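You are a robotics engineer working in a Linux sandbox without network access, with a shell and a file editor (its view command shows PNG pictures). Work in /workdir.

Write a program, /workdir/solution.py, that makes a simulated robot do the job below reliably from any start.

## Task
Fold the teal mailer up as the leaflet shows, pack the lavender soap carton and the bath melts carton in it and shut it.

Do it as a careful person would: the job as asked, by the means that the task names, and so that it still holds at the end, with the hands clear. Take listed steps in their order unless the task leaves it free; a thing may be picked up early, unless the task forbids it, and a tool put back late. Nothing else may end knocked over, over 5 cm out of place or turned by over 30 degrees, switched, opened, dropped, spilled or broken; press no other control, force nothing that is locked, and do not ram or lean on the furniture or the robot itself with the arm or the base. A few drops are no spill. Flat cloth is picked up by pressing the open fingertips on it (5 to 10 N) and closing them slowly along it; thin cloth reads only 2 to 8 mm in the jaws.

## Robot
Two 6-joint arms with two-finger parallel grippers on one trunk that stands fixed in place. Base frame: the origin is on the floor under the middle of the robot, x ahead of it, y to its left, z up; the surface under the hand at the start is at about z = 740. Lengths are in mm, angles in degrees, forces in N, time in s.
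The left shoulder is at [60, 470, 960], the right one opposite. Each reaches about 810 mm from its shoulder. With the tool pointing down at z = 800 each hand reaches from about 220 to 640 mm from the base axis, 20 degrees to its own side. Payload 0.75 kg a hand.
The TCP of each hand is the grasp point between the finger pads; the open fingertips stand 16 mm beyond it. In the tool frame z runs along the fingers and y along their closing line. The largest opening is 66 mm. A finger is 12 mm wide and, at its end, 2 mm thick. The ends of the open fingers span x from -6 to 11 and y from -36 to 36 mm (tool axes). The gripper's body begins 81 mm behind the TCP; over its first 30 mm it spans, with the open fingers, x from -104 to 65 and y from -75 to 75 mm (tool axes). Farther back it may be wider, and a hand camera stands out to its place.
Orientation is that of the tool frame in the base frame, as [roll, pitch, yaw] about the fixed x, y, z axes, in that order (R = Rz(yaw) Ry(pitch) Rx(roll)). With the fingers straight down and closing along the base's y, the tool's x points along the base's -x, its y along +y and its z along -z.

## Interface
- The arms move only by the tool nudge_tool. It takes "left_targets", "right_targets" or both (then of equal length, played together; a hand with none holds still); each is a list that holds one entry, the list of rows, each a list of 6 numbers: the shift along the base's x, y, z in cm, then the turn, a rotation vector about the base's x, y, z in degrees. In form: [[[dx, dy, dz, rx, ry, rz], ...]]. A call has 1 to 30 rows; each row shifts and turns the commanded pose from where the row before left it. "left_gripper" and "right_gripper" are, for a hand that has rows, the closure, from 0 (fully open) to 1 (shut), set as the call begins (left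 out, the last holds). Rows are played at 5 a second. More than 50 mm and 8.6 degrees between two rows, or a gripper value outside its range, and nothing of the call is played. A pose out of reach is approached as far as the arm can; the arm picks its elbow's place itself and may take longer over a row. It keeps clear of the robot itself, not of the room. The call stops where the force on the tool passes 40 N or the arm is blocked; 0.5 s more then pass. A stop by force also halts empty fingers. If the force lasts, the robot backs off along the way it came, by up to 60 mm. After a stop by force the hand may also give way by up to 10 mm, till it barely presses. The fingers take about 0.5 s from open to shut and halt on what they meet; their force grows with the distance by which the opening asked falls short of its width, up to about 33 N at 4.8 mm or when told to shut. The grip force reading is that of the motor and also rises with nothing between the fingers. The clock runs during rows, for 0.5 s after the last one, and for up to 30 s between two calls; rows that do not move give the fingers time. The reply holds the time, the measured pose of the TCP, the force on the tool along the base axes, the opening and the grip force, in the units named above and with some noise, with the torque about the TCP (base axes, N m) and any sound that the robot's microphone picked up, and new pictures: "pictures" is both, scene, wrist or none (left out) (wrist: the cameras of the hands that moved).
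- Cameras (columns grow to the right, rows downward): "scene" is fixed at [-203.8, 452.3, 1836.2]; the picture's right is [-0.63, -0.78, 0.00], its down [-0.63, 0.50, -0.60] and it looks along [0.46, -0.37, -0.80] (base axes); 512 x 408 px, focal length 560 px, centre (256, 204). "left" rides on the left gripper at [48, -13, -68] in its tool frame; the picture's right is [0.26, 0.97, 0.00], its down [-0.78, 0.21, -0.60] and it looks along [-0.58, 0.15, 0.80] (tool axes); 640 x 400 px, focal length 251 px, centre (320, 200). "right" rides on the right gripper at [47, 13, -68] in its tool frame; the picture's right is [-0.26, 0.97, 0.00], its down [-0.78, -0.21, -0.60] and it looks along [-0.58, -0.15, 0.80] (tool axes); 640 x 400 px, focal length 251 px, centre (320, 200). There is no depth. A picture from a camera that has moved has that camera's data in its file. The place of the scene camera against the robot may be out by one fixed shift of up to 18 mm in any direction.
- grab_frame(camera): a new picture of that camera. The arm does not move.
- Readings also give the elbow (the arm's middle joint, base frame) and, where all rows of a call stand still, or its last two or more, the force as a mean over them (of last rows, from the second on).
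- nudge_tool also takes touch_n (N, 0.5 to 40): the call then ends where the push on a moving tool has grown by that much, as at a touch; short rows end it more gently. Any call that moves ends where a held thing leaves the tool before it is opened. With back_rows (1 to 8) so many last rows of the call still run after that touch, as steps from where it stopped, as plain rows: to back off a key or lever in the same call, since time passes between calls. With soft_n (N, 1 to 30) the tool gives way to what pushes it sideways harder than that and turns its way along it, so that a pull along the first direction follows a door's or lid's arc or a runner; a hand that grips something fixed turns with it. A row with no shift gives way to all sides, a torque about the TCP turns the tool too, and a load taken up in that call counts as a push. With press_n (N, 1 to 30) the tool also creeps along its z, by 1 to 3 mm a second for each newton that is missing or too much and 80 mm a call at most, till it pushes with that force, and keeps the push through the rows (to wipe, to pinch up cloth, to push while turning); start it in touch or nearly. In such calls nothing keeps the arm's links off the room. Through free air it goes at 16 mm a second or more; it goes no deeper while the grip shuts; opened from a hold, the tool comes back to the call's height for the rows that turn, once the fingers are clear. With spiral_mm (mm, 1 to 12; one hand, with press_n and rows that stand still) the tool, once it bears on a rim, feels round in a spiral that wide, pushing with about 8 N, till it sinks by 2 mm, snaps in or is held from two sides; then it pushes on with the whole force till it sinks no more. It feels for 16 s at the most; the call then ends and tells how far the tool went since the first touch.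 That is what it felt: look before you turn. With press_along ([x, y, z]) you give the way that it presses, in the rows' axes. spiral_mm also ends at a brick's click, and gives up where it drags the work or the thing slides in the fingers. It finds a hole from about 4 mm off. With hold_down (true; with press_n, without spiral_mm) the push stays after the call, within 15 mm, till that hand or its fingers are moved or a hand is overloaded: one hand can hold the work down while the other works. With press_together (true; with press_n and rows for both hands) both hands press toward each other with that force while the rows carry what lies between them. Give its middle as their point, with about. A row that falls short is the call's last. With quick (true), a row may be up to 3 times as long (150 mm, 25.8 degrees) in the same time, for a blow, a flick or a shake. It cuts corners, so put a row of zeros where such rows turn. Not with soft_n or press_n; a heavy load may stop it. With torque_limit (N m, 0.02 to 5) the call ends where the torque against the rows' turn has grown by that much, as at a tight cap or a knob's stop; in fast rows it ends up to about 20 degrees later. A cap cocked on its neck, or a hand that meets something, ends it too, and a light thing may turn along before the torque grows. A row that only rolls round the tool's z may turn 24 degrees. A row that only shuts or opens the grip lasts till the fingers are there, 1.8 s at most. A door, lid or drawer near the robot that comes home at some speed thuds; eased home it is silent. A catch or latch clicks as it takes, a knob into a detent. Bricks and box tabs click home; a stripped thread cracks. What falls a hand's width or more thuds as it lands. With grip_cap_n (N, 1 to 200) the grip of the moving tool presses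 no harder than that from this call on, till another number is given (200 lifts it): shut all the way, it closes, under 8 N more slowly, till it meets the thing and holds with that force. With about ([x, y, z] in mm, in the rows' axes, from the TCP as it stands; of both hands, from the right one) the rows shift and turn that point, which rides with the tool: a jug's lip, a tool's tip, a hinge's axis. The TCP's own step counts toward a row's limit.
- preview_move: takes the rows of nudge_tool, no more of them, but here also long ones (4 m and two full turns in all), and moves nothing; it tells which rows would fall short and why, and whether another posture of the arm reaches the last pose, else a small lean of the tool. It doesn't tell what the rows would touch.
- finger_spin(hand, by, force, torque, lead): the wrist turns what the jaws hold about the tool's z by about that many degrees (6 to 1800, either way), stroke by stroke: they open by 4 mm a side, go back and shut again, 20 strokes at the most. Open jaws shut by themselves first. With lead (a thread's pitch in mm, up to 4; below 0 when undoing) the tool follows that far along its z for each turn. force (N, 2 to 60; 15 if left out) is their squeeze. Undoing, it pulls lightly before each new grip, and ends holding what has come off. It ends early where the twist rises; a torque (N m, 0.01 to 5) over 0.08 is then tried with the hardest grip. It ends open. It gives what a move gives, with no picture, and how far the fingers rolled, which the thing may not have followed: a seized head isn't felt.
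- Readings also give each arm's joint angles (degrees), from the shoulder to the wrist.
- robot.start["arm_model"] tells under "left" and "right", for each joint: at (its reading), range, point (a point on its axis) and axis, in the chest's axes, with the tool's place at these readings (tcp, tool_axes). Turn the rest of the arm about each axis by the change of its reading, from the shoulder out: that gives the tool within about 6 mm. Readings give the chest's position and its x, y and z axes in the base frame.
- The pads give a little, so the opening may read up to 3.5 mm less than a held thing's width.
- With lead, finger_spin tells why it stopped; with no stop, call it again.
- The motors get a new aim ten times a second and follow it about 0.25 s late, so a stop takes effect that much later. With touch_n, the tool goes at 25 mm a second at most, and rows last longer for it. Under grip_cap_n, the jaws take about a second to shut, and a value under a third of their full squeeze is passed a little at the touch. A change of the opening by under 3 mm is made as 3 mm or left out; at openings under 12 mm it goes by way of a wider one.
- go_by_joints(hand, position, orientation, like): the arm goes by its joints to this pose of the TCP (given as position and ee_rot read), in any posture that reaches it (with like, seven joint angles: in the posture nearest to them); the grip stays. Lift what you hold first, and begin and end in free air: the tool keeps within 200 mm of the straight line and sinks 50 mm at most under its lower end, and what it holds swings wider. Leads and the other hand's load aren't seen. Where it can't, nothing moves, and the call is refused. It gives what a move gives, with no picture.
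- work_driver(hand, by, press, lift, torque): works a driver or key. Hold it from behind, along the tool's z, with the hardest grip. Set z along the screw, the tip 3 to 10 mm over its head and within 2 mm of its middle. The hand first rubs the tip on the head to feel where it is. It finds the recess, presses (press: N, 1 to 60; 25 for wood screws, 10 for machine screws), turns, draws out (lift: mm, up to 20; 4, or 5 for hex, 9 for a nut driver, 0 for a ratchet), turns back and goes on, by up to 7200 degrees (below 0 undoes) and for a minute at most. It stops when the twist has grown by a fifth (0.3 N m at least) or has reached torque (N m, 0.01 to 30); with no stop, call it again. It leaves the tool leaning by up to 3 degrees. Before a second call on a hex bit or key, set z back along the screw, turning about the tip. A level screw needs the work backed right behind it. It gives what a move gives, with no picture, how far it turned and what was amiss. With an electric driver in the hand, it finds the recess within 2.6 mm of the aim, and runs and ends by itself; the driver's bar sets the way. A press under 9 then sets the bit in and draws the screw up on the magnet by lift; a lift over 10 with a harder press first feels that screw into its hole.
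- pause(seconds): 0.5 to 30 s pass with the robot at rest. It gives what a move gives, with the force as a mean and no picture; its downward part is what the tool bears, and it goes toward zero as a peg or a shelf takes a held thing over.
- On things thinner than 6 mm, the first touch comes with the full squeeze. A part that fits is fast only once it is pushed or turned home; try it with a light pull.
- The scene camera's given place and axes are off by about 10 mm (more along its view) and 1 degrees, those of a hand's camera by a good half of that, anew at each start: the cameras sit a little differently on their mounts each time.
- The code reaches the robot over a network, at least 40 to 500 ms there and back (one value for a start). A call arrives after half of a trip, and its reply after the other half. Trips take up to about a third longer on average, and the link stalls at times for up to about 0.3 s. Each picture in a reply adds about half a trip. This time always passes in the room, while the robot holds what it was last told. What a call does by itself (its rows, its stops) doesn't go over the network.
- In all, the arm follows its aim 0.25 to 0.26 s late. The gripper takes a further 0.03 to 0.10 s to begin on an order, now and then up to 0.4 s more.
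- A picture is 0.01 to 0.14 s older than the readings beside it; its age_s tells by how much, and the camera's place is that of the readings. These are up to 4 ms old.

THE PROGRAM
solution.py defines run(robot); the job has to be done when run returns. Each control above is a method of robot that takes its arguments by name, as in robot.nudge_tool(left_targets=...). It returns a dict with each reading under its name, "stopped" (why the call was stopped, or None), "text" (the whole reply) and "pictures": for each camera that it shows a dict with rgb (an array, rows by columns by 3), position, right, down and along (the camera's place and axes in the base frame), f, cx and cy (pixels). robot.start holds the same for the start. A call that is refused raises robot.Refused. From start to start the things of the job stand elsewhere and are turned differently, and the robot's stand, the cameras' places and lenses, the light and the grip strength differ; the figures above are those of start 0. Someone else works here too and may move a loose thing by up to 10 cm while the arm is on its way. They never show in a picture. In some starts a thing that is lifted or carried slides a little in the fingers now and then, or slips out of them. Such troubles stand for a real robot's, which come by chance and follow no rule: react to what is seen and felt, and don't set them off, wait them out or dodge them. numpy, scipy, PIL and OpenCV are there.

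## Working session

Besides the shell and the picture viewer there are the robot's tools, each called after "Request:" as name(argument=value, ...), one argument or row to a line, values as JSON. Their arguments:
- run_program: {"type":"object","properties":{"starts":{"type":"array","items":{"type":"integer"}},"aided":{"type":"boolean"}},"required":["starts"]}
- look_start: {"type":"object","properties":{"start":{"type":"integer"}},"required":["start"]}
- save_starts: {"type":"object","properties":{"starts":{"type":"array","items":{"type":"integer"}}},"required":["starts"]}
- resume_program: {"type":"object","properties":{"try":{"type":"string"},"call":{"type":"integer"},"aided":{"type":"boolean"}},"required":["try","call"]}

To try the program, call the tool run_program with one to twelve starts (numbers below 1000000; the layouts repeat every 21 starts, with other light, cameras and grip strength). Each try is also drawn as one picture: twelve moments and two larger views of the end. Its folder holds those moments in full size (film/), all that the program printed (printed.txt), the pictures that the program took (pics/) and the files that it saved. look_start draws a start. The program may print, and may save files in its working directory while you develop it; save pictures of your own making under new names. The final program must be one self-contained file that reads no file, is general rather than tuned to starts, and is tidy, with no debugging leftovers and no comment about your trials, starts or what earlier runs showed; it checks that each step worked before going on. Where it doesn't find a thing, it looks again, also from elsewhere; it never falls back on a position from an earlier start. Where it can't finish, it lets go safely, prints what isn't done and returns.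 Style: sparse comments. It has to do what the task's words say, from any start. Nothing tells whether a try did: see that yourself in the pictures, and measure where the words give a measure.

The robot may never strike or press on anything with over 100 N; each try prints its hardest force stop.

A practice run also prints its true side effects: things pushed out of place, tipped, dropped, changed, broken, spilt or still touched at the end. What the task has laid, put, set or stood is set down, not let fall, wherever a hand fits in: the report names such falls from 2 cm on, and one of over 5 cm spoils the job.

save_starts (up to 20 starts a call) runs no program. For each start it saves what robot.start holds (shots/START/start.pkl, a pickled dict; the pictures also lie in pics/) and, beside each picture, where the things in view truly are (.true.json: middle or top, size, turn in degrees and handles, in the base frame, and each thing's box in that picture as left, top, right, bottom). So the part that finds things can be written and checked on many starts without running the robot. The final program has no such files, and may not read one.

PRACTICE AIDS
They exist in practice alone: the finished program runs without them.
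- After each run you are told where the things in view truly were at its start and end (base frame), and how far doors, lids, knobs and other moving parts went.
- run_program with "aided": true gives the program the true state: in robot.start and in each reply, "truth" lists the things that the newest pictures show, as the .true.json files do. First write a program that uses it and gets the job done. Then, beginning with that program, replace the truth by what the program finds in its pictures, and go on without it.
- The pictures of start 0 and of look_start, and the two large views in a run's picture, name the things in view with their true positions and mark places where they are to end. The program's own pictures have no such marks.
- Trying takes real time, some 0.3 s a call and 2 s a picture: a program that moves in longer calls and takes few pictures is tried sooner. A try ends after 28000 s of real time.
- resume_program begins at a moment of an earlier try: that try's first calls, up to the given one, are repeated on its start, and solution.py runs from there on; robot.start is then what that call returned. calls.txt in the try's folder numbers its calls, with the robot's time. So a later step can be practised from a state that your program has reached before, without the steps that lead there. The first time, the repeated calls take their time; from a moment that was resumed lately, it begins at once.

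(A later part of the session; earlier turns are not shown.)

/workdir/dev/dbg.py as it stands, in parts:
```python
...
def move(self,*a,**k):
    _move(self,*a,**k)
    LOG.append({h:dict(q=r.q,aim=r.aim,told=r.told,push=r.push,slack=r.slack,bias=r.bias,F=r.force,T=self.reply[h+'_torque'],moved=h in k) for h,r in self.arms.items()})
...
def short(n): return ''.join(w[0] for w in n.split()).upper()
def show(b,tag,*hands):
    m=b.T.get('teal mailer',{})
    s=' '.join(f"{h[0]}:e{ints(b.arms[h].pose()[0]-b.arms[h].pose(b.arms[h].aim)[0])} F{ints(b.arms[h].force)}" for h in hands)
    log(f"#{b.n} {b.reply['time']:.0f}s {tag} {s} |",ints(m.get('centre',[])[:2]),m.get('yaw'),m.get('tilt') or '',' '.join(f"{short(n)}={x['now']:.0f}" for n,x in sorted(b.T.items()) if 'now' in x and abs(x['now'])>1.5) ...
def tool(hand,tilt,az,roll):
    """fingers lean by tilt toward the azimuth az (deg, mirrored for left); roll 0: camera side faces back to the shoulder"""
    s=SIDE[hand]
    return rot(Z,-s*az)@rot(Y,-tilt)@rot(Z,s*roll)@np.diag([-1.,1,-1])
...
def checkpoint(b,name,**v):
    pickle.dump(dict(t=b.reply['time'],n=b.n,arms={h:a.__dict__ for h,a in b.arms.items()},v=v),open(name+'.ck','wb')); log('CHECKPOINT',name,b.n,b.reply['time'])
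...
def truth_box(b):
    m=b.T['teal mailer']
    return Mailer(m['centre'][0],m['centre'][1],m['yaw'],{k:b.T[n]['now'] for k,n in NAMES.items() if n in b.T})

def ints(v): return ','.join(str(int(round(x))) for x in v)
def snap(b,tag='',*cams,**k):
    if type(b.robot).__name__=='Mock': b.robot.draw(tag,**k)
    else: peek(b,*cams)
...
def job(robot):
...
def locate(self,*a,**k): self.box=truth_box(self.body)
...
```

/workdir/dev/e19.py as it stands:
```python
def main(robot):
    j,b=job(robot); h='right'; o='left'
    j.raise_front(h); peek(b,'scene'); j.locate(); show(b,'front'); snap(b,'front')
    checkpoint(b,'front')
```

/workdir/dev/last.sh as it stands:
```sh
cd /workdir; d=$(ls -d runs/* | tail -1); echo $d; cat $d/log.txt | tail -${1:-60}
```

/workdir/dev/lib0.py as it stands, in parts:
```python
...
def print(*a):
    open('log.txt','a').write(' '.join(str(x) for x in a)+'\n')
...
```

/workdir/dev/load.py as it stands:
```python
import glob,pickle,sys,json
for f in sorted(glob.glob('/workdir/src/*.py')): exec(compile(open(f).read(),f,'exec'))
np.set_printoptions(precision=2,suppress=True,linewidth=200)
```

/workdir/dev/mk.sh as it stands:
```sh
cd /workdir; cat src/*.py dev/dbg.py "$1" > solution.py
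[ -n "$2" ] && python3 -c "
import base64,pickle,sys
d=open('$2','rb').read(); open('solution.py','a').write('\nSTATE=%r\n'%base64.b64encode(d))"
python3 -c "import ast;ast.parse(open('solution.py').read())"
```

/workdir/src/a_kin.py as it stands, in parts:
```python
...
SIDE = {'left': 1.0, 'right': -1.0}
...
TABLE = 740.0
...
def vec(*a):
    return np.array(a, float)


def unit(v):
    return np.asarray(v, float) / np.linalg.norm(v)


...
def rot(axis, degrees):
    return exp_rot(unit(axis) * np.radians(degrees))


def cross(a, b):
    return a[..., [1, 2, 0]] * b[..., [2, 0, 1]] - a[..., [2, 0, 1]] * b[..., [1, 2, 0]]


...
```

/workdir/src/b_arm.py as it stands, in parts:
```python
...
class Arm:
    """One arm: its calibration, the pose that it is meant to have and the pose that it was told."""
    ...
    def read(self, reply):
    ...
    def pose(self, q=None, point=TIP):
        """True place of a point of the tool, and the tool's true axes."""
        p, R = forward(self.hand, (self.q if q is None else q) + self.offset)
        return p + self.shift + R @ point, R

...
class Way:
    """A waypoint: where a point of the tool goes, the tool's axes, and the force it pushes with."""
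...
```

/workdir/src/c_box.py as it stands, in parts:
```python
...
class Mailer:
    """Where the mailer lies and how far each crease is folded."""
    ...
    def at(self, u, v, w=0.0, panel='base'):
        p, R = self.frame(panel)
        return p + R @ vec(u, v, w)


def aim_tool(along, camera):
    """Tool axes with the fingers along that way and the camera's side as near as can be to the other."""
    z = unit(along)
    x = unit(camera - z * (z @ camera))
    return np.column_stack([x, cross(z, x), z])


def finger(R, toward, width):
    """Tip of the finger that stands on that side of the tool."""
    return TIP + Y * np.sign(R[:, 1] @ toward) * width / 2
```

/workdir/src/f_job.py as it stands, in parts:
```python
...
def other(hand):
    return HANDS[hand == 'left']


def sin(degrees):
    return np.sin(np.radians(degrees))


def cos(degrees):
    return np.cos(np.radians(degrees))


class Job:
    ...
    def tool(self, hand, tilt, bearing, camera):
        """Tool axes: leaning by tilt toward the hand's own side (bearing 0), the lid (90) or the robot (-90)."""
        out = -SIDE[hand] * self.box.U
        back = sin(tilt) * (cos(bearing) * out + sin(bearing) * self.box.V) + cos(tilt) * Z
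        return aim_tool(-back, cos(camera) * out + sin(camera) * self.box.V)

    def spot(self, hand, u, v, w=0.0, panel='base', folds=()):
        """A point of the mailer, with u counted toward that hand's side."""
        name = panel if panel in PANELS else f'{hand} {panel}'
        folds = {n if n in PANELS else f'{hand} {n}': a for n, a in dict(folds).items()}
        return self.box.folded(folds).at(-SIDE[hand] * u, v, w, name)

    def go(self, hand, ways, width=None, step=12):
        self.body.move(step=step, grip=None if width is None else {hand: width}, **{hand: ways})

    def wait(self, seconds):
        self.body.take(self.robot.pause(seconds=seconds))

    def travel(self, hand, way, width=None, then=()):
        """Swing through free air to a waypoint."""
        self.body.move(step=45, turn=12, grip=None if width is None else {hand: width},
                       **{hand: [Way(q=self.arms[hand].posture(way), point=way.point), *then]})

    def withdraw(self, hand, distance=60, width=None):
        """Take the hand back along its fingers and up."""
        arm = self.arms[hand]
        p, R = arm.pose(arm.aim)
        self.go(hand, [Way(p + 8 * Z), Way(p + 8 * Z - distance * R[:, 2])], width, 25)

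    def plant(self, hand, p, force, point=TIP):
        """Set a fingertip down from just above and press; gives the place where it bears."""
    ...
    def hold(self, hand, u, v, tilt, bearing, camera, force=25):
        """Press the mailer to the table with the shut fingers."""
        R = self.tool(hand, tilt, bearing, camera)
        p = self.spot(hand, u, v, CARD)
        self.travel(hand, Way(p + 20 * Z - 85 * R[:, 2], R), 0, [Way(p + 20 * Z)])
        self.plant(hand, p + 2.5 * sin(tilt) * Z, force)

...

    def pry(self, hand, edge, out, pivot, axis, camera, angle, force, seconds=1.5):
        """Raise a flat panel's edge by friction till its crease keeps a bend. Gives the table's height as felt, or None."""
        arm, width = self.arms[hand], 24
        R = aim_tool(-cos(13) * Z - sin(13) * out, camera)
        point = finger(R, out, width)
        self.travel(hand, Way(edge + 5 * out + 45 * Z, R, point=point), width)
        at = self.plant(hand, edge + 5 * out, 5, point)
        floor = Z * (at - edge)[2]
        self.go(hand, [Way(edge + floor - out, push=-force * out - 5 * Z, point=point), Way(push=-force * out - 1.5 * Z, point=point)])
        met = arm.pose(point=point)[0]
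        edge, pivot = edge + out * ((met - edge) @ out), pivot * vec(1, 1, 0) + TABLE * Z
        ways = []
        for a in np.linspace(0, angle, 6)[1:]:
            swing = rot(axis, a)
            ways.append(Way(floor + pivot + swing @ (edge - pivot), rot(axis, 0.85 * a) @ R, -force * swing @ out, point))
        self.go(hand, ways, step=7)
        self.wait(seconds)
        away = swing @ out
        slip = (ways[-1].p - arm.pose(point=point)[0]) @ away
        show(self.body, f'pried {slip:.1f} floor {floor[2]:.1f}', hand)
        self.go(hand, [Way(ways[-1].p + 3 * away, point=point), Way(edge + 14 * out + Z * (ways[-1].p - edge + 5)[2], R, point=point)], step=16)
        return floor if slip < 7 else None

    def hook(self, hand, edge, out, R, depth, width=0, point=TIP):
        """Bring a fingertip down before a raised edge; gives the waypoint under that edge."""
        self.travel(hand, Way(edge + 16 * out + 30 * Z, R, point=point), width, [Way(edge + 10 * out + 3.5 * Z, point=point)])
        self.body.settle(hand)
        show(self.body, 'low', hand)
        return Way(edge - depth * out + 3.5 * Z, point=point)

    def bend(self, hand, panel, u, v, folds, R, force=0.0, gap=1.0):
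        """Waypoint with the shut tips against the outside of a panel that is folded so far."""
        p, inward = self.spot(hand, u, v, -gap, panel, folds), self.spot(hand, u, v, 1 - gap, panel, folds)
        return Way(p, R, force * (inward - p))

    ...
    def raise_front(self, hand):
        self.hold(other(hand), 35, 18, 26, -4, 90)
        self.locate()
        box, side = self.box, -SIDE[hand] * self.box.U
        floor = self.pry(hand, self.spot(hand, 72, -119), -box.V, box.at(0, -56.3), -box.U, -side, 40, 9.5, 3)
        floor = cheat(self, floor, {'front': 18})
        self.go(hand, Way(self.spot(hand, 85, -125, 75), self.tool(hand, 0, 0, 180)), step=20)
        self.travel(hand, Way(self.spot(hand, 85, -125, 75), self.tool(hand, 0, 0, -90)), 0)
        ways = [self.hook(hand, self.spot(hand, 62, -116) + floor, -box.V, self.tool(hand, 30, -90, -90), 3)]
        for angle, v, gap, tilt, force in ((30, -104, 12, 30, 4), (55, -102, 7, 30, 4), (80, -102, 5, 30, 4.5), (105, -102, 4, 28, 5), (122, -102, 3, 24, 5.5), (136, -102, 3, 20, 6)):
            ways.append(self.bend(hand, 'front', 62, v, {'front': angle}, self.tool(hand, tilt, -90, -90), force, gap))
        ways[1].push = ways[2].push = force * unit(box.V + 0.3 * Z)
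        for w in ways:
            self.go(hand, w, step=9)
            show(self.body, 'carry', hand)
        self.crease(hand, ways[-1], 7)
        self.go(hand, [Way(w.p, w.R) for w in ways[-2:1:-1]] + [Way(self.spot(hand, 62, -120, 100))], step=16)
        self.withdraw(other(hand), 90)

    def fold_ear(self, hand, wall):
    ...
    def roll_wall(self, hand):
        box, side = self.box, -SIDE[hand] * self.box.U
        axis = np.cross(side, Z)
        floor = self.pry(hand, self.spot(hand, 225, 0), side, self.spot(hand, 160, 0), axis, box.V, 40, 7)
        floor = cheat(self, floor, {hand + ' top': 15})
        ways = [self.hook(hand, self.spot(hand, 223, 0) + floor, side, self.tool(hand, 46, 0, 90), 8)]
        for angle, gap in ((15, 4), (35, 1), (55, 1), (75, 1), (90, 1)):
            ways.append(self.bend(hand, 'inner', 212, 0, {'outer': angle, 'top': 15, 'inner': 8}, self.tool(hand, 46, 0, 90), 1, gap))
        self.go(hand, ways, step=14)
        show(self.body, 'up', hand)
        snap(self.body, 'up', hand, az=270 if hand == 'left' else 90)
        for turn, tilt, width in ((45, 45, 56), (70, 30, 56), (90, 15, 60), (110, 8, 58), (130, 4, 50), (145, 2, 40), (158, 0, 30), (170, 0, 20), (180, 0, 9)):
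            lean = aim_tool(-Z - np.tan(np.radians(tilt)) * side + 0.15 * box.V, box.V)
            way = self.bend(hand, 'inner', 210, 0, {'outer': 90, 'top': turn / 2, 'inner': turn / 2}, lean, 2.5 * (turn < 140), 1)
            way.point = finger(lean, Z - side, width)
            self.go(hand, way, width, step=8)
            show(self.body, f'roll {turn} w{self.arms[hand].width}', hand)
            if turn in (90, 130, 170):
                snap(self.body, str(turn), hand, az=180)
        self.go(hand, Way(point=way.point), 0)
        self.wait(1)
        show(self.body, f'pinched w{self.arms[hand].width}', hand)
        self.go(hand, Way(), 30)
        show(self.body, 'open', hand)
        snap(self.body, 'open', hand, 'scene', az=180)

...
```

Request:
resume_program(
  try="runs/026_start15",
  call=43,
  aided=true,
)

```text
start 15: the program ran to its end; ended at 231 s after 64 calls; force stops 0; side effects: gift box is still touched; picture: runs/028_start15/film.png
truly, at the start (base frame, mm): teal mailer middle [348.0, 19.0, 741.0], turned -96.0 degrees; lavender soap carton middle [535.0, 204.0, 749.0], turned 55.0 degrees; teal mailer inside top [352.0, 19.0, 743.0], turned -96.0 degrees; bath melts carton middle [442.0, -269.0, 749.0], turned -25.0 degrees; teal mailer right inner wall middle [327.0, -174.0, 741.0], turned to 0.0 degrees (shut 90.0, open 0.0); teal mailer right wall top middle [330.0, -140.0, 741.0], turned to 0.0 degrees (shut 90.0, open 0.0); teal mailer right outer wall middle [334.0, -105.0, 741.0], turned to -0.0 degrees (shut 90.0, open 0.0); teal mailer right front ear middle [249.0, -86.0, 741.0], turned to -0.0 degrees (shut 90.0, open 0.0); teal mailer right back ear middle [422.0, -105.0, 741.0], turned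 to 0.0 degrees (shut 90.0, open 0.0); teal mailer front wall middle [261.0, 29.0, 741.0], turned to 0.0 degrees (shut 90.0, open 0.0); teal mailer right lid wing middle [510.0, -105.0, 741.0], turned to 0.0 degrees (shut 90.0, open 0.0); teal mailer back wall middle [436.0, 9.0, 741.0], turned to -0.0 degrees (shut 90.0, open 0.0); teal mailer lid middle [521.0, 0.0, 741.0], turned to -0.0 degrees (shut 90.0, open 0.0); teal mailer left front ear middle [275.0, 143.0, 741.0], turned to -0.0 degrees (shut 90.0, open 0.0); teal mailer left outer wall middle [362.0, 143.0, 741.0], turned to -0.0 degrees (shut 90.0, open 0.0)
truly, at the end (base frame, mm): teal mailer middle [444.0, -29.0, 741.0], turned -86.0 degrees; lavender soap carton middle [304.0, 429.0, 749.0], turned 90.0 degrees; teal mailer inside top [448.0, -29.0, 743.0], turned -86.0 degrees; bath melts carton middle [299.0, -430.0, 749.0], turned -90.0 degrees; teal mailer back wall middle [511.0, -24.0, 771.0], turned to 70.1 degrees (shut 90.0, open 0.0); teal mailer right front ear middle [366.0, -150.0, 742.0], turned to 0.0 degrees (shut 90.0, open 0.0); teal mailer left outer wall middle [435.0, 96.0, 742.0], turned to 0.0 degrees (shut 90.0, open 0.0); teal mailer left back ear middle [503.0, 90.0, 770.0], turned to -1.2 degrees (shut 90.0, open 0.0); teal mailer front wall middle [357.0, -35.0, 742.0], turned to 0.4 degrees (shut 90.0, open 0.0); teal mailer left wall top middle [433.0, 130.0, 742.0], turned to 0.5 degrees (shut 90.0, open 0.0); teal mailer left front ear middle [350.0, 80.0, 742.0], turned to 1.0 degrees (shut 90.0, open 0.0); teal mailer lid middle [541.0, -22.0, 852.0], turned to -0.1 degrees (shut 90.0, open 0.0); teal mailer left lid wing middle [533.0, 83.0, 853.0], turned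 to -0.0 degrees (shut 90.0, open 0.0); teal mailer right outer wall middle [453.0, -154.0, 742.0], turned to 0.1 degrees (shut 90.0, open 0.0); teal mailer left inner wall middle [431.0, 165.0, 742.0], turned to -0.0 degrees (shut 90.0, open 0.0); teal mailer right back ear middle [520.0, -139.0, 770.0], turned to -1.2 degrees (shut 90.0, open 0.0)
truly, parts that move: teal mailer right inner wall turns from 90 (shut) to 0 (open) degrees: 0 at the start, 0 to 0 on the way, -0 at the end; teal mailer right wall top turns from 90 (shut) to 0 (open) degrees: 0 at the start, -0.1 to 0 on the way, -0 at the end; teal mailer right outer wall turns from 90 (shut) to 0 (open) degrees: -0 at the start, -0 to 0.1 on the way, 0.1 at the end; teal mailer right front ear turns from 90 (shut) to 0 (open) degrees: -0 at the start, -0 to -0 on the way, 0 at the end; teal mailer right back ear turns from 90 (shut) to 0 (open) degrees: 0 at the start, -2.7 to 0 on the way, -1.2 at the end; teal mailer front wall turns from 90 (shut) to 0 (open) degrees: 0 at the start, 0 to 0.4 on the way, 0.4 at the end; teal mailer right lid wing turns from 90 (shut) to 0 (open) degrees: 0 at the start, 0 to 5.4 on the way, 0.6 at the end; teal mailer back wall turns from 90 (shut) to 0 (open) degrees: -0 at the start, -0 to 136.4 on the way, 70.1 at the end
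```

```bash
cd /workdir && sh dev/last.sh
```

```text
runs/028_start15
   ! 0 taken
#59 116s pried 0.8 floor 1.7 r:e0,-2,-3 F8,-1,0 | 303,-20 -108.0  BW=23 L=14 RLW=5 
#62 123s low r:e0,0,0 F-2,-1,2 | 303,-20 -108.0  BW=5 L=-2 
#63 128s 80 r:e3,-1,-2 F4,2,-2 | 303,-20 -108.0  BW=76 L=10 
#65 134s rel r:e-1,2,0 F-3,-1,2 | 303,-20 -108.0  BW=31 
#74 160s crease 2.5 short -1.5 r:e-1,-2,-1 F3,1,-1 | 303,-20 -108.0  BW=136 LBE=-3 L=8 RBE=-3 
#77 167s back  | 301,-19 -108.0  BW=77 
CHECKPOINT back 77 167.2
#88 192s dragged l:e9,7,0 F-5,4,9 r:e8,-3,1 F-7,-3,13 | 439,-32 -89.0  BW=70 
#91 194s at  | 439,-32 -89.0  BW=70 
CHECKPOINT p2 91 194.5
#106 228s pried 16.8 floor 0.6 r:e19,-11,-4 F-3,-2,1 | 444,-29 -86.0  BW=70 
EXC Failed('slipped') main:735 raise_front:541 cheat:723
```

```bash
cd /workdir && python3 - <<'E'
exec(open('dev/load.py').read())
L=pickle.load(open('runs/028_start15/moves.pkl','rb'))
a=Arm('right'); a.offset,a.shift=np.array([0.9,-0.1,0,-2.9,-0.7,2.1]),np.array([-2.9,2.7,-0.3])
box=Mailer(439,-32,-89)
for m in L[-9:]:
    r=m['right']; R=a.pose(r['q'])[1]; pt=finger(R,-box.V,24)
    f=lambda q:box.R.T@(a.pose(q,pt)[0]-box.at(0,0))
    print(r['moved'],f(r['q']),f(r['aim']),box.R.T@r['push'],box.R.T@r['F'],r['q'].round(), box.R.T@R[:,2])
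E
cat runs/028_start15/calls.txt | tail -18 | cut -c1-150; ls runs/028_start15/film
```

```text
False [111.81 -20.13 100.29] [111.06 -18.85 101.58] [0. 0. 0.] [-1.67  1.53 -2.1 ] [ 30.  28.  95.  37.  50. -86.] [-0.47 -0.03 -0.88]
False [112.14 -20.74 100.47] [111.06 -18.85 101.58] [0. 0. 0.] [ 0.03  2.   -1.2 ] [ 30.  28.  95.  36.  50. -86.] [-0.47 -0.03 -0.88]
True [  71.34 -124.5    43.12] [  71.   -123.99   45.  ] [0. 0. 0.] [0.11 0.3  1.2 ] [ 57.  29. 103. -13.  43. 156.] [-0.    0.22 -0.98]
True [  71.37 -124.82    5.67] [  71.   -123.98    7.  ] [0. 0. 0.] [-0.49  0.61  1.6 ] [ 57.  34. 103. -15.  39. 158.] [ 0.    0.22 -0.98]
True [  71.4  -124.55    5.89] [  71.   -123.98    7.  ] [0. 0. 0.] [-2.77  1.85 -1.4 ] [ 57.  34. 103. -15.  38. 159.] [-0.    0.22 -0.97]
True [  71.91 -124.71    0.65] [  71.01 -124.     -0.  ] [ 0.  0. -5.] [ 1.89 -0.73  9.  ] [ 57.  34. 103. -16.  37. 160.] [ 0.    0.23 -0.97]
True [  73.46 -112.68    1.37] [  71.   -117.98    0.65] [ 0.   9.5 -1.5] [ 2.55 -8.45 -0.2 ] [ 56.  35. 102. -16.  38. 158.] [ 0.    0.23 -0.97]
True [ 82.33 -81.1   32.72] [ 71.   -99.49  36.9 ] [ 0.    7.28 -6.11] [ 1.95 -3.03  1.2 ] [ 41.  46.  74.  16.  75. 126.] [-0.   -0.32 -0.95]
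True [  70.28 -127.74   41.48] [  71.   -126.67   41.91] [0. 0. 0.] [-1.77  1.93 -2.7 ] [ 58.  29. 103. -13.  43. 157.] [-0.    0.22 -0.98]
90 194.5 s nudge_tool
91 194.6 s grab_frame
92 198.8 s nudge_tool
93 199.8 s nudge_tool
94 200.7 s nudge_tool
95 201.5 s nudge_tool
96 202.9 s nudge_tool
97 204.3 s nudge_tool
98 206.3 s nudge_tool
99 213.0 s nudge_tool
100 216.0 s nudge_tool
101 217.6 s nudge_tool
102 218.4 s nudge_tool
103 219.8 s nudge_tool
104 221.7 s nudge_tool
105 224.3 s nudge_tool
106 227.9 s pause
107 230.8 s nudge_tool
00_81s.png
01_81s.png
02_94s.png
03_103s.png
04_116s.png
05_132s.png
06_152s.png
07_167s.png
08_186s.png
09_195s.png
10_218s.png
11_231s.png
```

View /workdir/runs/028_start15/film.png

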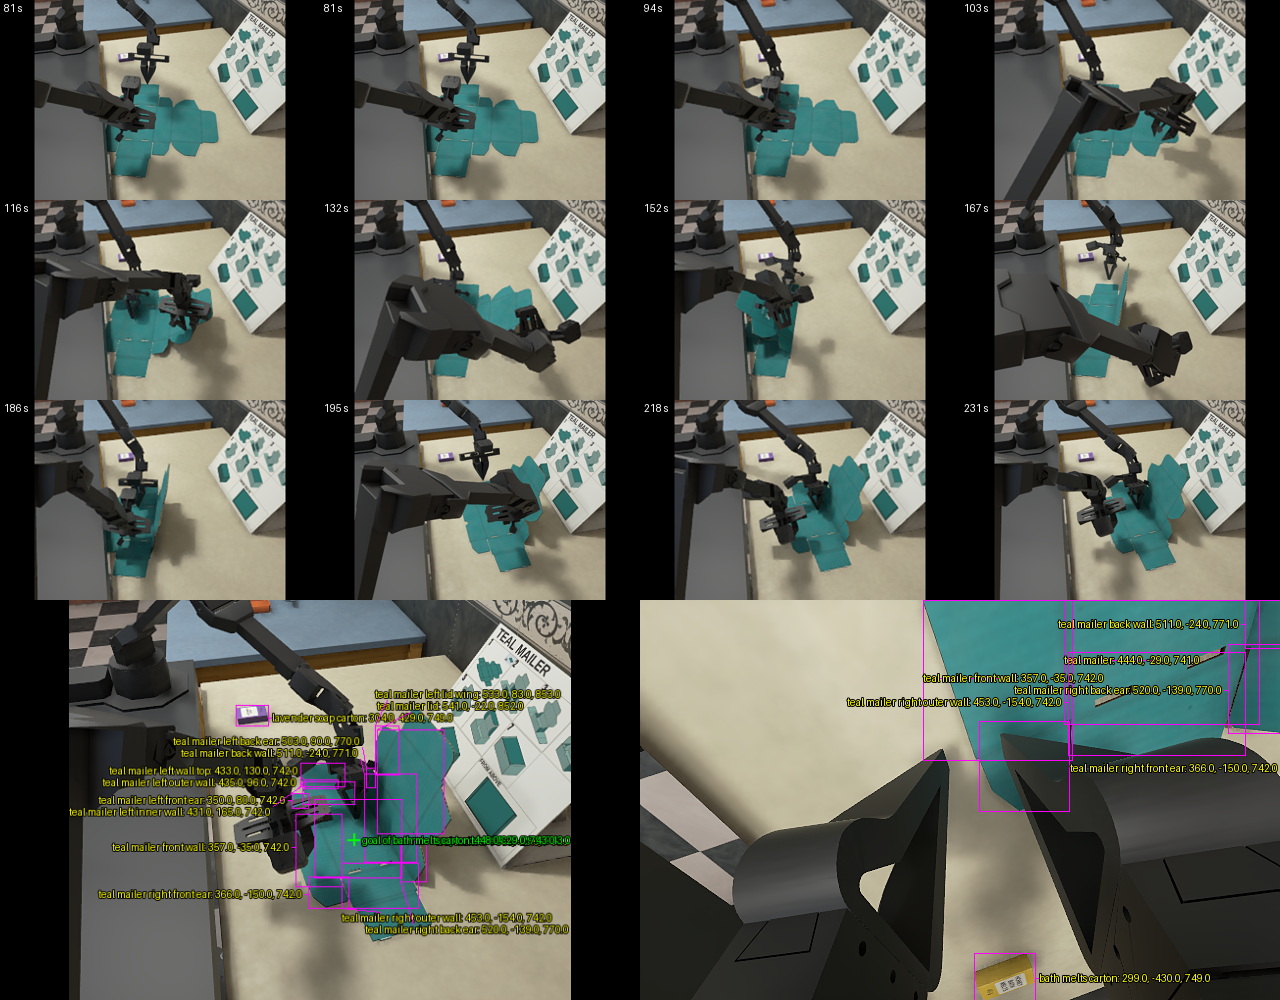

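```bash
cd /workdir && cat > dev/e22.py <<'E'
def trial(j,b,hand,u,force,lean,turn,down,lat=0):
    o=other(hand); box=j.box=truth_box(b); side=-SIDE[hand]*box.U; out=-box.V; edge=j.spot(hand,u,-119); pivot=box.at(0,-56.3); axis=-box.U
    arm,width=j.arms[hand],24
    R=aim_tool(-cos(lean)*Z-sin(lean)*out,-side); point=finger(R,out,width)
    j.go(hand,Way(edge+6*out+40*Z,R,point=point),width)
    at=j.plant(hand,edge+5*out,5,point); floor=Z*(at-edge)[2]
    def st(tag):
        show(b,f'{tag} tip {ints(box.R.T@(arm.pose(point=point)[0]-box.at(0,0)))} F {ints(box.R.T@arm.force)}',o)
    st(f'TRIAL {force} {lean} {turn} {down} {floor[2]:.1f}')
    P=-force*out-lat*side
    b.move(**{hand:[Way(edge+floor-out,push=P-5*Z,point=point),Way(push=P-down*Z,point=point)],o:[Way(push=-0.8*P-28*Z)]})
    st('met')
    met=arm.pose(point=point)[0]; edge=edge+out*((met-edge)@out)
    for a in (4,8,13,20,30,40):
        sw=rot(axis,a); w=Way(floor+pivot+sw@(edge-pivot),rot(axis,turn*a)@R,rot(axis,0.7*a)@P,point)
        j.go(hand,w,step=7); st(str(a))
        if (w.p-arm.pose(point=point)[0])@(sw@out)>9: break
    j.wait(2); st('end')
    b.move(step=16,**{hand:[Way(w.p+3*sw@out,point=point),Way(edge+14*out+Z*45,R,point=point)],o:[Way(push=-25*Z)]})
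    st('off')
    return b.T['front wall']['now']>8
def main(robot):
    j,b=job(robot); h='right'; o='left'
    j.hold(o,15,18,38,-3,90)
    R=aim_tool(-cos(13)*Z+sin(13)*j.box.V,-j.box.U)
    j.travel(h,Way(j.spot(h,70,-125,45),R),24)
    for p in ((9.5,13,.85,1.5,1),(12,13,.6,1.5,1),(12,5,.6,1.5,1),(15,8,.6,1.5,2)):
        if trial(j,b,h,70,*p): break
    checkpoint(b,'pried')
E
sh dev/mk.sh dev/e22.py runs/028_start15/p2.ck; python3 dev/mock.py "x=439,y=-32,yaw=-89,stiff=1.2,folds={'back':72}" 2>&1 | tail -5
```

```text
EXC Failed('the left hand found nothing to press on') main:752 hold:428 plant:417
  {'left': array([  25.,    8.,  135.,  103.,   19., -162.]), 'right': array([ 20.,   0., 100.,   0.,  80.,  20.])} real 2s
```

Request:
resume_program(
  try="runs/028_start15",
  call=91,
  aided=true,
)

```text
start 15: the program ran to its end; ended at 234 s after 23 calls; force stops 0; side effects: gift box is still touched; picture: runs/029_start15/film.png
truly, at the start (base frame, mm): teal mailer middle [348.0, 19.0, 741.0], turned -96.0 degrees; lavender soap carton middle [535.0, 204.0, 749.0], turned 55.0 degrees; teal mailer inside top [352.0, 19.0, 743.0], turned -96.0 degrees; bath melts carton middle [442.0, -269.0, 749.0], turned -25.0 degrees; teal mailer right inner wall middle [327.0, -174.0, 741.0], turned to 0.0 degrees (shut 90.0, open 0.0); teal mailer right wall top middle [330.0, -140.0, 741.0], turned to 0.0 degrees (shut 90.0, open 0.0); teal mailer right outer wall middle [334.0, -105.0, 741.0], turned to -0.0 degrees (shut 90.0, open 0.0); teal mailer right front ear middle [249.0, -86.0, 741.0], turned to -0.0 degrees (shut 90.0, open 0.0); teal mailer right back ear middle [422.0, -105.0, 741.0], turned to 0.0 degrees (shut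 90.0, open 0.0); teal mailer front wall middle [261.0, 29.0, 741.0], turned to 0.0 degrees (shut 90.0, open 0.0); teal mailer right lid wing middle [510.0, -105.0, 741.0], turned to 0.0 degrees (shut 90.0, open 0.0); teal mailer back wall middle [436.0, 9.0, 741.0], turned to -0.0 degrees (shut 90.0, open 0.0); teal mailer lid middle [521.0, 0.0, 741.0], turned to -0.0 degrees (shut 90.0, open 0.0); teal mailer left front ear middle [275.0, 143.0, 741.0], turned to -0.0 degrees (shut 90.0, open 0.0); teal mailer left outer wall middle [362.0, 143.0, 741.0], turned to -0.0 degrees (shut 90.0, open 0.0)
truly, at the end (base frame, mm): teal mailer middle [439.0, -32.0, 741.0], turned -89.0 degrees; lavender soap carton middle [304.0, 429.0, 749.0], turned 90.0 degrees; teal mailer inside top [443.0, -32.0, 743.0], turned -89.0 degrees; bath melts carton middle [299.0, -430.0, 749.0], turned -90.0 degrees; teal mailer back wall middle [506.0, -31.0, 771.0], turned to 70.1 degrees (shut 90.0, open 0.0); teal mailer right front ear middle [354.0, -148.0, 749.0], turned to 0.0 degrees (shut 90.0, open 0.0); teal mailer front wall middle [352.0, -33.0, 749.0], turned to 14.5 degrees (shut 90.0, open 0.0); teal mailer left outer wall middle [437.0, 93.0, 742.0], turned to 0.0 degrees (shut 90.0, open 0.0); teal mailer left back ear middle [504.0, 84.0, 770.0], turned to -1.2 degrees (shut 90.0, open 0.0); teal mailer lid middle [535.0, -31.0, 852.0], turned to -0.1 degrees (shut 90.0, open 0.0); teal mailer left front ear middle [352.0, 82.0, 750.0], turned to 1.0 degrees (shut 90.0, open 0.0); teal mailer left wall top middle [437.0, 128.0, 742.0], turned to 0.5 degrees (shut 90.0, open 0.0); teal mailer right outer wall middle [440.0, -157.0, 742.0], turned to 0.0 degrees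 (shut 90.0, open 0.0); teal mailer left lid wing middle [534.0, 75.0, 853.0], turned to -0.0 degrees (shut 90.0, open 0.0); teal mailer right back ear middle [507.0, -146.0, 770.0], turned to -1.2 degrees (shut 90.0, open 0.0); teal mailer right wall top middle [440.0, -191.0, 742.0], turned to -0.0 degrees (shut 90.0, open 0.0)
truly, parts that move: teal mailer right inner wall turns from 90 (shut) to 0 (open) degrees: 0 at the start, 0 to 0 on the way, -0 at the end; teal mailer right wall top turns from 90 (shut) to 0 (open) degrees: 0 at the start, -0.1 to 0 on the way, -0 at the end; teal mailer right outer wall turns from 90 (shut) to 0 (open) degrees: -0 at the start, -0 to 0.1 on the way, 0 at the end; teal mailer right front ear turns from 90 (shut) to 0 (open) degrees: -0 at the start, -0 to -0 on the way, 0 at the end; teal mailer right back ear turns from 90 (shut) to 0 (open) degrees: 0 at the start, -2.7 to 0 on the way, -1.2 at the end; teal mailer front wall turns from 90 (shut) to 0 (open) degrees: 0 at the start, 0 to 34.9 on the way, 14.5 at the end; teal mailer right lid wing turns from 90 (shut) to 0 (open) degrees: 0 at the start, 0 to 5.4 on the way, 0.6 at the end; teal mailer back wall turns from 90 (shut) to 0 (open) degrees: -0 at the start, -0 to 136.4 on the way, 70.1 at the end
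```

```bash
cd /workdir && sh dev/last.sh
```

```text
runs/029_start15
   ! 0 taken
#105 222s TRIAL 9.5 13 0.85 1.5 0.9 tip 70,-124,1 F 1,-1,12 l:e0,1,0 F5,-5,22 | 439,-32 -89.0  BW=70 
#106 223s met tip 69,-119,1 F 6,-13,0 l:e0,1,0 F11,-2,28 | 439,-32 -89.0  BW=70 
#107 224s 4 tip 69,-119,5 F 4,-11,0 l:e0,1,0 F12,-2,27 | 439,-32 -89.0  BW=70 FW=4 
#108 225s 8 tip 69,-119,7 F 4,-12,0 l:e0,1,0 F12,-2,27 | 439,-32 -89.0  BW=70 FW=5 
#109 226s 13 tip 69,-119,11 F 4,-12,0 l:e0,1,0 F12,-2,27 | 439,-32 -89.0  BW=70 FW=9 
#110 227s 20 tip 69,-117,18 F 4,-12,-1 l:e0,1,0 F10,-1,26 | 439,-32 -89.0  BW=70 FW=15 
#111 228s 30 tip 68,-114,27 F 4,-12,1 l:e0,1,0 F9,0,26 | 439,-32 -89.0  BW=70 FW=24 
#112 229s 40 tip 68,-109,37 F 4,-13,3 l:e0,1,0 F9,-1,26 | 439,-32 -89.0  BW=70 FW=34 
#113 232s end tip 68,-108,37 F 4,-13,3 l:e-1,1,0 F9,0,26 | 439,-32 -89.0  BW=70 FW=35 
#114 234s off tip 69,-135,43 F -3,2,-1 l:e-1,1,0 F-2,1,21 | 439,-32 -89.0  BW=70 FW=14 
CHECKPOINT pried 114 234.4
```

```bash
cd /workdir && python3 - <<'E'
s=open('src/f_job.py').read()
old=s[s.index("        self.go(hand, [Way(edge + floor - out, push=-force * out"):s.index("        met = arm.pose(point=point)[0]")]
s=s.replace(old,"""        holder = self.arms[other(hand)]
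        weight = holder.push[2] * Z
        self.body.move(**{hand: [Way(edge + floor - out, push=-force * out - 5 * Z, point=point), Way(push=-force * out - 1.5 * Z, point=point)],
                          holder.hand: Way(push=0.7 * force * out + weight)})
""")
s=s.replace("-force * swing @ out, point))","-force * rot(axis, 0.7 * a) @ out, point))")
s=s.replace("""        self.go(hand, [Way(ways[-1].p + 3 * away, point=point), Way(edge + 14 * out + Z * (ways[-1].p - edge + 5)[2], R, point=point)], step=16)
""","""        self.body.move(step=16, **{hand: [Way(ways[-1].p + 3 * away, point=point), Way(edge + 14 * out + Z * (ways[-1].p - edge + 5)[2], R, point=point)],
                                   holder.hand: Way(push=weight)})
""")
s=s.replace("self.hold(other(hand), 35, 18, 26, -4, 90)","self.hold(other(hand), 15, 18, 38, -3, 90)")
s=s.replace("self.spot(hand, 72, -119), -box.V, box.at(0, -56.3), -box.U, -side, 40, 9.5, 3)","self.spot(hand, 70, -119), -box.V, box.at(0, -56.3), -box.U, -side, 46, 9.5, 3)")
open('src/f_job.py','w').write(s)
E
sh dev/mk.sh dev/e19.py && python3 dev/mock.py "x=434,y=-31,yaw=-91,stiff=1.2,folds={'back':72}"
```

```text
#14 32s pried 17.9 floor 0.4 r:e22,-14,-4 F-3,-3,1 | 434,-32 -90.2  BW=68 FW=17 l_cam~left back ear:6 r_tipm~table:13 r_tipm~front:12
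#18 42s low r:e0,1,0 F-1,-2,2 | 434,-32 -90.3  BW=68 FW=18 l_cam~left back ear:0
#19 43s carry r:e-5,0,-1 F-5,-5,3 | 434,-32 -90.3  BW=68 FW=17 l_cam~left back ear:0 r_tipp~front:3 r_tipm~front:2
#20 44s carry r:e-7,1,2 F-12,-4,2 | 435,-31 -90.2  BW=68 FW=30 l_cam~left back ear:0 r_tipp~front:8 r_tipm~front:7
#21 46s carry r:e2,2,4 F-5,1,-2 | 436,-31 -90.1  BW=68 FW=60 l_cam~left back ear:0 r_tipp~front:8 r_tipm~front:7
#22 47s carry r:e-1,2,0 F-4,1,-5 | 436,-31 -90.0  BW=68 FW=76 r_tipp~front:4 r_tipm~front:2 l_cam~left back ear:0
#23 48s carry r:e-2,2,0 F-8,-1,2 | 437,-31 -90.0  BW=68 FW=98 l_cam~left back ear:0 r_tipp~front:4 r_tipm~front:4
#24 49s carry r:e-2,2,1 F-8,-2,4 | 437,-31 -89.9  BW=68 FW=116 l_cam~left back ear:0 r_tipp~front:4 r_tipm~front:4
#25 50s carry r:e-2,2,2 F-9,-3,7 | 437,-31 -89.8  BW=68 FW=128 LFE=-3 r_tipp~front:4 r_tipm~front:4 l_cam~left back ear:1 l_rail~left front ear:2
#29 59s crease 9.6 short -1.7 r:e2,0,0 F-7,0,5 | 438,-31 -88.7  BW=66 FW=132 LFE=-3 l_rail~left front ear:9 l_cam~left back ear:1 r_tipp~front:5 r_tipm~front:5
#32 66s front  | 438,-29 -89.8  BW=70 FW=78 l_rail~left front ear:7 r_tipp~front:4 r_tipm~front:4 l_cam~left back ear:1
CHECKPOINT front 32 65.9
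  {'left': array([  38.,   39.,   85.,   47.,   40., -173.]), 'right': array([ 69.,  23., 105., -39.,  48.,  95.])} real 15s
```

```bash
cd /workdir && python3 - <<'E'
s=open('src/f_job.py').read()
a=s.index("    def pry(self"); b=s.index("    def hook(self")
s=s[:a]+'''    def pry(self, hand, edge, out, pivot, axis, camera, angle, force, seconds=1.5):
        """Raise a flat panel's edge by friction till its crease keeps a bend. Gives the table's height as felt, or None."""
        arm, holder, width = self.arms[hand], self.arms[other(hand)], 24
        R = aim_tool(-cos(13) * Z - sin(13) * out, camera)
        point, along, weight = finger(R, out, width), np.cross(Z, out), holder.push[2] * Z
        push = force * (along * np.clip(unit(holder.pose()[0] - edge) @ along, -0.15, 0.15) - out)
        self.travel(hand, Way(edge + 5 * out + 45 * Z, R, point=point), width)
        at = self.plant(hand, edge + 5 * out, 5, point)
        floor = Z * (at - edge)[2]
        self.body.move(**{hand: [Way(edge + floor - out, push=push - 5 * Z, point=point), Way(push=push - 1.5 * Z, point=point)],
                          holder.hand: Way(push=weight - 0.8 * push)})
        met = arm.pose(point=point)[0]
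        edge, pivot = edge + out * ((met - edge) @ out), pivot * vec(1, 1, 0) + TABLE * Z
        ways = [Way(floor + pivot + rot(axis, a) @ (edge - pivot), rot(axis, 0.85 * a) @ R, rot(axis, 0.7 * a) @ push, point)
                for a in np.linspace(0, angle, 6)[1:]]
        self.go(hand, ways, step=7)
        self.wait(seconds)
        away = rot(axis, angle) @ out
        slip = (ways[-1].p - arm.pose(point=point)[0]) @ away
        show(self.body, f'pried {slip:.1f} floor {floor[2]:.1f}', hand)
        clear = Way(edge + 14 * out + Z * (ways[-1].p - edge + 5)[2], R, point=point)
        self.body.move(step=16, **{hand: [Way(ways[-1].p + 3 * away, point=point), clear], holder.hand: Way(push=weight)})
        return floor if slip < 7 else None

'''+s[b:]
s=s.replace("self.hold(other(hand), 15, 18, 38, -3, 90)","self.hold(other(hand), 27, 15, 27, -5, 90, 28)")
open('src/f_job.py','w').write(s)
E
sh dev/mk.sh dev/e19.py && python3 dev/mock.py "x=434,y=-31,yaw=-91,stiff=1.2,folds={'back':72}"; sh dev/mk.sh dev/e19.py runs/028_start15/p2.ck
```

```text
#14 32s pried 16.6 floor 0.4 r:e20,-11,-3 F-3,-3,1 | 434,-32 -90.4  BW=70 FW=18 r_tipm~table:13 r_tipm~front:11
#18 43s low r:e0,1,0 F-1,-2,2 | 434,-32 -90.5  BW=70 FW=18 
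#19 44s carry r:e-5,0,-1 F-5,-5,3 | 434,-31 -90.5  BW=70 FW=17 r_tipp~front:2 r_tipm~front:2
#20 45s carry r:e-6,1,2 F-12,-5,2 | 435,-31 -90.3  BW=70 FW=30 r_tipp~front:9 r_tipm~front:7
#21 46s carry r:e3,2,4 F-5,1,-3 | 436,-31 -90.1  BW=70 FW=61 r_tipp~front:9 r_tipm~front:7
#22 47s carry r:e0,1,0 F-4,1,-5 | 436,-31 -90.0  BW=70 FW=76 r_tipp~front:6 r_tipm~front:2
#23 48s carry r:e-2,1,0 F-8,-2,2 | 437,-31 -90.0  BW=70 FW=99 r_tipp~front:5 r_tipm~front:3
#24 50s carry r:e-1,2,1 F-8,-2,4 | 437,-31 -89.9  BW=70 FW=116 r_tipp~front:4 r_tipm~front:4
#25 50s carry r:e-1,2,1 F-7,-2,5 | 437,-31 -89.8  BW=70 FW=130 r_tipp~front:4 r_tipm~front:4
#28 59s crease 7.2 short -1.7 r:e3,0,0 F-7,0,4 | 438,-30 -89.0  BW=70 FW=132 l_fingerm~front:9 r_tipp~front:4 r_tipm~front:4 l_rail~r_rail:3
#31 66s front  | 437,-29 -88.9  BW=70 FW=77 l_fingerm~front:1 r_tipp~front:3 r_tipm~front:3
CHECKPOINT front 31 65.7
  {'left': array([  42.,   39.,   77.,   26.,   47., -154.]), 'right': array([ 69.,  23., 105., -39.,  48.,  95.])} real 12s
```

Request:
resume_program(
  try="runs/028_start15",
  call=91,
  aided=true,
)

```text
start 15: the program ran to its end; ended at 266 s after 37 calls; force stops 0; side effects: none; picture: runs/030_start15/film.png
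truly, at the start (base frame, mm): teal mailer middle [348.0, 19.0, 741.0], turned -96.0 degrees; lavender soap carton middle [535.0, 204.0, 749.0], turned 55.0 degrees; teal mailer inside top [352.0, 19.0, 743.0], turned -96.0 degrees; bath melts carton middle [442.0, -269.0, 749.0], turned -25.0 degrees; teal mailer right inner wall middle [327.0, -174.0, 741.0], turned to 0.0 degrees (shut 90.0, open 0.0); teal mailer right wall top middle [330.0, -140.0, 741.0], turned to 0.0 degrees (shut 90.0, open 0.0); teal mailer right outer wall middle [334.0, -105.0, 741.0], turned to -0.0 degrees (shut 90.0, open 0.0); teal mailer right front ear middle [249.0, -86.0, 741.0], turned to -0.0 degrees (shut 90.0, open 0.0); teal mailer right back ear middle [422.0, -105.0, 741.0], turned to 0.0 degrees (shut 90.0, open 0.0); teal mailer front wall middle [261.0, 29.0, 741.0], turned to 0.0 degrees (shut 90.0, open 0.0); teal mailer right lid wing middle [510.0, -105.0, 741.0], turned to 0.0 degrees (shut 90.0, open 0.0); teal mailer back wall middle [436.0, 9.0, 741.0], turned to -0.0 degrees (shut 90.0, open 0.0); teal mailer lid middle [521.0, 0.0, 741.0], turned to -0.0 degrees (shut 90.0, open 0.0); teal mailer left front ear middle [275.0, 143.0, 741.0], turned to -0.0 degrees (shut 90.0, open 0.0); teal mailer left outer wall middle [362.0, 143.0, 741.0], turned to -0.0 degrees (shut 90.0, open 0.0)
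truly, at the end (base frame, mm): teal mailer middle [442.0, -28.0, 741.0], turned -88.0 degrees; lavender soap carton middle [304.0, 429.0, 749.0], turned 90.0 degrees; teal mailer inside top [446.0, -28.0, 743.0], turned -88.0 degrees; teal mailer left lid wing middle [534.0, 81.0, 853.0], turned to -0.0 degrees (shut 90.0, open 0.0); teal mailer left back ear middle [504.0, 89.0, 770.0], turned to -1.2 degrees (shut 90.0, open 0.0); teal mailer left front ear middle [374.0, 84.0, 771.0], turned to 0.2 degrees (shut 90.0, open 0.0); teal mailer left outer wall middle [436.0, 96.0, 742.0], turned to 0.0 degrees (shut 90.0, open 0.0); teal mailer lid middle [538.0, -24.0, 852.0], turned to -0.1 degrees (shut 90.0, open 0.0); teal mailer back wall middle [509.0, -26.0, 771.0], turned to 70.1 degrees (shut 90.0, open 0.0); teal mailer right front ear middle [384.0, -146.0, 771.0], turned to 0.0 degrees (shut 90.0, open 0.0); teal mailer front wall middle [379.0, -31.0, 772.0], turned to 77.9 degrees (shut 90.0, open 0.0); teal mailer left wall top middle [435.0, 131.0, 742.0], turned to 0.5 degrees (shut 90.0, open 0.0); teal mailer left inner wall middle [433.0, 165.0, 742.0], turned to -0.0 degrees (shut 90.0, open 0.0); teal mailer tuck flap middle [566.0, -23.0, 930.0], turned to 0.3 degrees (shut 90.0, open 0.0); teal mailer right outer wall middle [447.0, -153.0, 742.0], turned to 0.0 degrees (shut 90.0, open 0.0); teal mailer right wall top middle [448.0, -188.0, 742.0], turned to -0.0 degrees (shut 90.0, open 0.0)
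truly, parts that move: teal mailer right inner wall turns from 90 (shut) to 0 (open) degrees: 0 at the start, 0 to 0 on the way, -0 at the end; teal mailer right wall top turns from 90 (shut) to 0 (open) degrees: 0 at the start, 0 to 0 on the way, -0 at the end; teal mailer right outer wall turns from 90 (shut) to 0 (open) degrees: -0 at the start, -0 to 0.1 on the way, 0 at the end; teal mailer right front ear turns from 90 (shut) to 0 (open) degrees: -0 at the start, -0 to -0 on the way, 0 at the end; teal mailer right back ear turns from 90 (shut) to 0 (open) degrees: 0 at the start, -1.2 to 0 on the way, -1.2 at the end; teal mailer front wall turns from 90 (shut) to 0 (open) degrees: 0 at the start, 0 to 132.3 on the way, 77.9 at the end; teal mailer right lid wing turns from 90 (shut) to 0 (open) degrees: 0 at the start, 0 to 0.6 on the way, 0.6 at the end; teal mailer back wall turns from 90 (shut) to 0 (open) degrees: -0 at the start, -0 to 70.1 on the way, 70.1 at the end
```

```bash
cd /workdir && sh dev/last.sh
```

```text
runs/030_start15
   ! 0 taken
#108 229s pried -0.8 floor 0.9 r:e-1,3,0 F-13,-5,5 | 439,-31 -89.0  BW=70 FW=45 
#115 242s low r:e0,2,1 F0,0,-1 | 439,-31 -89.0  BW=70 FW=21 
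#116 243s carry r:e-6,3,0 F-7,-5,3 | 439,-31 -89.0  BW=70 FW=19 
#117 244s carry r:e-5,4,3 F-11,-6,2 | 441,-29 -88.0  BW=70 FW=32 
#118 245s carry r:e3,4,6 F-6,0,-1 | 442,-29 -88.0  BW=70 FW=62 
#119 246s carry r:e0,3,2 F-4,0,-4 | 442,-29 -88.0  BW=70 FW=78 
#120 248s carry r:e3,0,2 F-6,-2,1 | 442,-29 -88.0  BW=70 FW=105 
#121 249s carry r:e1,1,2 F-6,-1,2 | 442,-29 -88.0  BW=70 FW=120 
#122 250s carry r:e0,2,3 F-8,-6,7 | 442,-29 -88.0  BW=70 FW=131 
#125 259s crease 8.5 short -0.0 r:e2,2,2 F-8,-3,7 | 442,-29 -88.0  BW=70 FW=132 
#128 266s front  | 442,-28 -88.0  BW=70 FW=78 
CHECKPOINT front 128 265.8
```

```bash
cd /workdir && cat > dev/e23.py <<'E'
def main(robot):
    j,b=job(robot)
    for h in ('left','right'):
        o=other(h)
        j.hold(o,30,0,18,0,90,20); j.locate()
        for wall in ('back','front'):
            j.fold_ear(h,wall); show(b,wall+' ear'); j.locate()
        snap(b,'ears',az=200)
        if h=='left': j.withdraw(o,80)
    checkpoint(b,'ears')
    j.roll_wall('right')
    checkpoint(b,'rolled')
E
sed -i 's/-side, 46, 9.5, 3)/-side, 55, 9.5, 3)/' src/f_job.py; sh dev/mk.sh dev/e23.py && python3 dev/mock.py "x=442,y=-28,yaw=-88,stiff=1.2,folds={'back':70,'front':78}"
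```

```text
#12 37s crease 2.0 short -1.1 l:e8,6,1 F-2,4,3 | 442,-28 -88.2  BW=65 FW=78 LBE=134 l_fingerp~left back ear:2 l_tipp~left back ear:2 l_tipm~left back ear:2
#13 40s back ear  | 442,-28 -88.2  BW=68 FW=78 LBE=78 l_tipp~left back ear:2 l_tipm~left back ear:2
#17 52s crease 2.6 short -2.8 l:e-3,-1,-1 F-2,4,2 | 442,-29 -88.1  BW=68 FW=75 LBE=78 LFE=140 l_fingerp~left front ear:3 l_tipp~left front ear:3 l_tipm~left front ear:3
#18 54s front ear  | 442,-29 -88.1  BW=68 FW=78 LBE=78 LFE=82 l_tipp~left front ear:2 l_tipm~left front ear:2
#29 94s crease 2.0 short -1.1 r:e1,0,-2 F-2,-2,3 | 441,-29 -87.5  BW=60 FW=78 LBE=78 LFE=82 RBE=131 r_fingerm~right back ear:5 r_tipm~right back ear:5 r_tipp~right back ear:3
#30 97s back ear  | 441,-29 -87.5  BW=68 FW=78 LBE=78 LFE=82 RBE=76 r_tipp~right back ear:2 r_tipm~right back ear:2
#34 109s crease 3.1 short -3.5 r:e-4,1,-1 F-1,-4,2 | 441,-28 -87.5  BW=68 FW=74 LBE=78 LFE=82 RBE=76 RFE=140 r_fingerm~right front ear:3 r_tipm~right front ear:4 r_tipp~right front ear:4
#35 111s front ear  | 441,-28 -87.5  BW=68 FW=78 LBE=78 LFE=82 RBE=76 RFE=82 r_tipp~right front ear:2 r_tipm~right front ear:2
CHECKPOINT ears 35 111.2
#42 132s pried 15.2 floor 0.4 r:e-10,18,-2 F-3,-3,1 | 442,-28 -86.7  BW=68 FW=78 LBE=78 LFE=82 RBE=76 RFE=82 RIW=5 RWT=8 r_tipp~table:17 r_tipp~right inner:9
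#45 147s low r:e0,0,0 F-3,-1,2 | 442,-26 -86.4  BW=68 FW=78 LBE=78 LFE=82 RBE=76 RFE=82 RIW=5 RWT=15 
#46 151s up r:e-2,2,0 F-3,-2,1 | 442,-26 -86.5  BW=68 FW=78 LBE=78 LFE=82 RBE=76 RFE=82 RIW=6 ROW=23 RWT=17 r_fingerm~right inner:2 r_tipm~right inner:3 r_tipp~right inner:2
#47 153s roll 45 w56.0 r:e-4,3,-2 F1,0,2 | 442,-26 -86.4  BW=68 FW=78 LBE=78 LFE=82 RBE=76 RFE=82 RIW=6 ROW=23 RWT=17 
EXC Failed('the right arm cannot reach [443. -77. 833.] (12, [ 35.  31.  98.  46.  34. 173.])') main:740 roll_wall:584 go:390 move:649 move:234 plan:227
  {'left': array([  47.,   55.,   61.,   15.,   51., -139.]), 'right': array([ 31.,  31., 103.,  70.,  38., 155.])} real 19s
```

```bash
cd /workdir && cat > dev/e24.py <<'E'
def main(robot):
    j,b=job(robot)
    j.hold('left',30,0,18,0,90,20); j.locate()
    j.roll_wall('right')
    checkpoint(b,'rolled')
E
python3 - <<'E'
s=open('/workdir/src/f_job.py').read()
s=s.replace("""        self.go(hand, ways, step=14)
        show(self.body, 'up', hand)
""","""        for w in ways:
            self.go(hand, w, step=14)
            show(self.body, 'up', hand)
            snap(self.body, 'up', az=180, el=5)
""")
open('/workdir/src/f_job.py','w').write(s)
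E
sed -i "s/if 'now' in x and abs(x\['now'\])>1.5)/if 'now' in x and abs(x['now'])>1.5 and (ALL or abs(x['now']-b.__dict__.setdefault('shown',{}).get(n,0))>1.5))/" dev/dbg.py
python3 - <<'E'
s=open('/workdir/dev/dbg.py').read()
s=s.replace("def show(b,tag,*hands):\n","def show(b,tag,*hands):\n    ALL=not hands\n")
s=s.replace("def tool(hand,tilt,az,roll):","    b.__dict__.setdefault('shown',{}).update({n:x['now'] for n,x in b.T.items() if 'now' in x and abs(x['now']-b.__dict__.get('shown',{}).get(n,0))>1.5})\ndef tool(hand,tilt,az,roll):")
open('/workdir/dev/dbg.py','w').write(s)
E
sh dev/mk.sh dev/e24.py && python3 dev/mock.py "x=442,y=-28,yaw=-88,stiff=1.2,folds={'back':70,'front':78,'left back ear':78,'right back ear':78,'left front ear':80,'right front ear':80}"
```

```text
#15 30s pried 15.1 floor 0.4 r:e-10,18,-2 F-3,-3,1 | 443,-28 -87.2  BW=68 FW=78 LBE=78 LFE=80 RBE=78 RFE=80 RIW=5 RWT=8 r_tipp~table:22 r_tipp~right inner:9
#18 45s low r:e0,0,0 F-3,-1,2 | 443,-26 -86.9  RWT=15 
#19 46s up r:e0,0,0 F-3,-1,2 | 443,-26 -86.9   
#20 48s up r:e2,-2,1 F4,-1,-1 | 443,-26 -86.9  RIW=13 ROW=5 RWT=26 r_tipm~right inner:4
#21 49s up r:e3,-3,1 F1,-2,-1 | 443,-26 -87.0  ROW=21 RWT=31 r_tipm~right inner:4 r_tipp~right inner:2
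#22 50s up r:e-1,2,1 F-1,-1,-1 | 443,-26 -87.0  RIW=5 ROW=15 RWT=17 r_tipp~right inner:2 r_tipm~right inner:2
#23 51s up r:e-2,2,0 F-3,-2,1 | 443,-26 -87.0   
#24 53s up r:e-2,2,0 F-3,-2,1 | 443,-26 -87.0   
#25 54s roll 45 w56.0 r:e-4,3,-2 F1,0,2 | 443,-26 -86.9   
EXC Failed('the right arm cannot reach [444. -78. 833.] (13, [ 35.  31.  99.  46.  33. 173.])') main:737 roll_wall:586 go:390 move:651 move:234 plan:227
  {'left': array([  47.,   55.,   61.,   15.,   51., -139.]), 'right': array([ 31.,  31., 103.,  70.,  37., 155.])} real 8s
```

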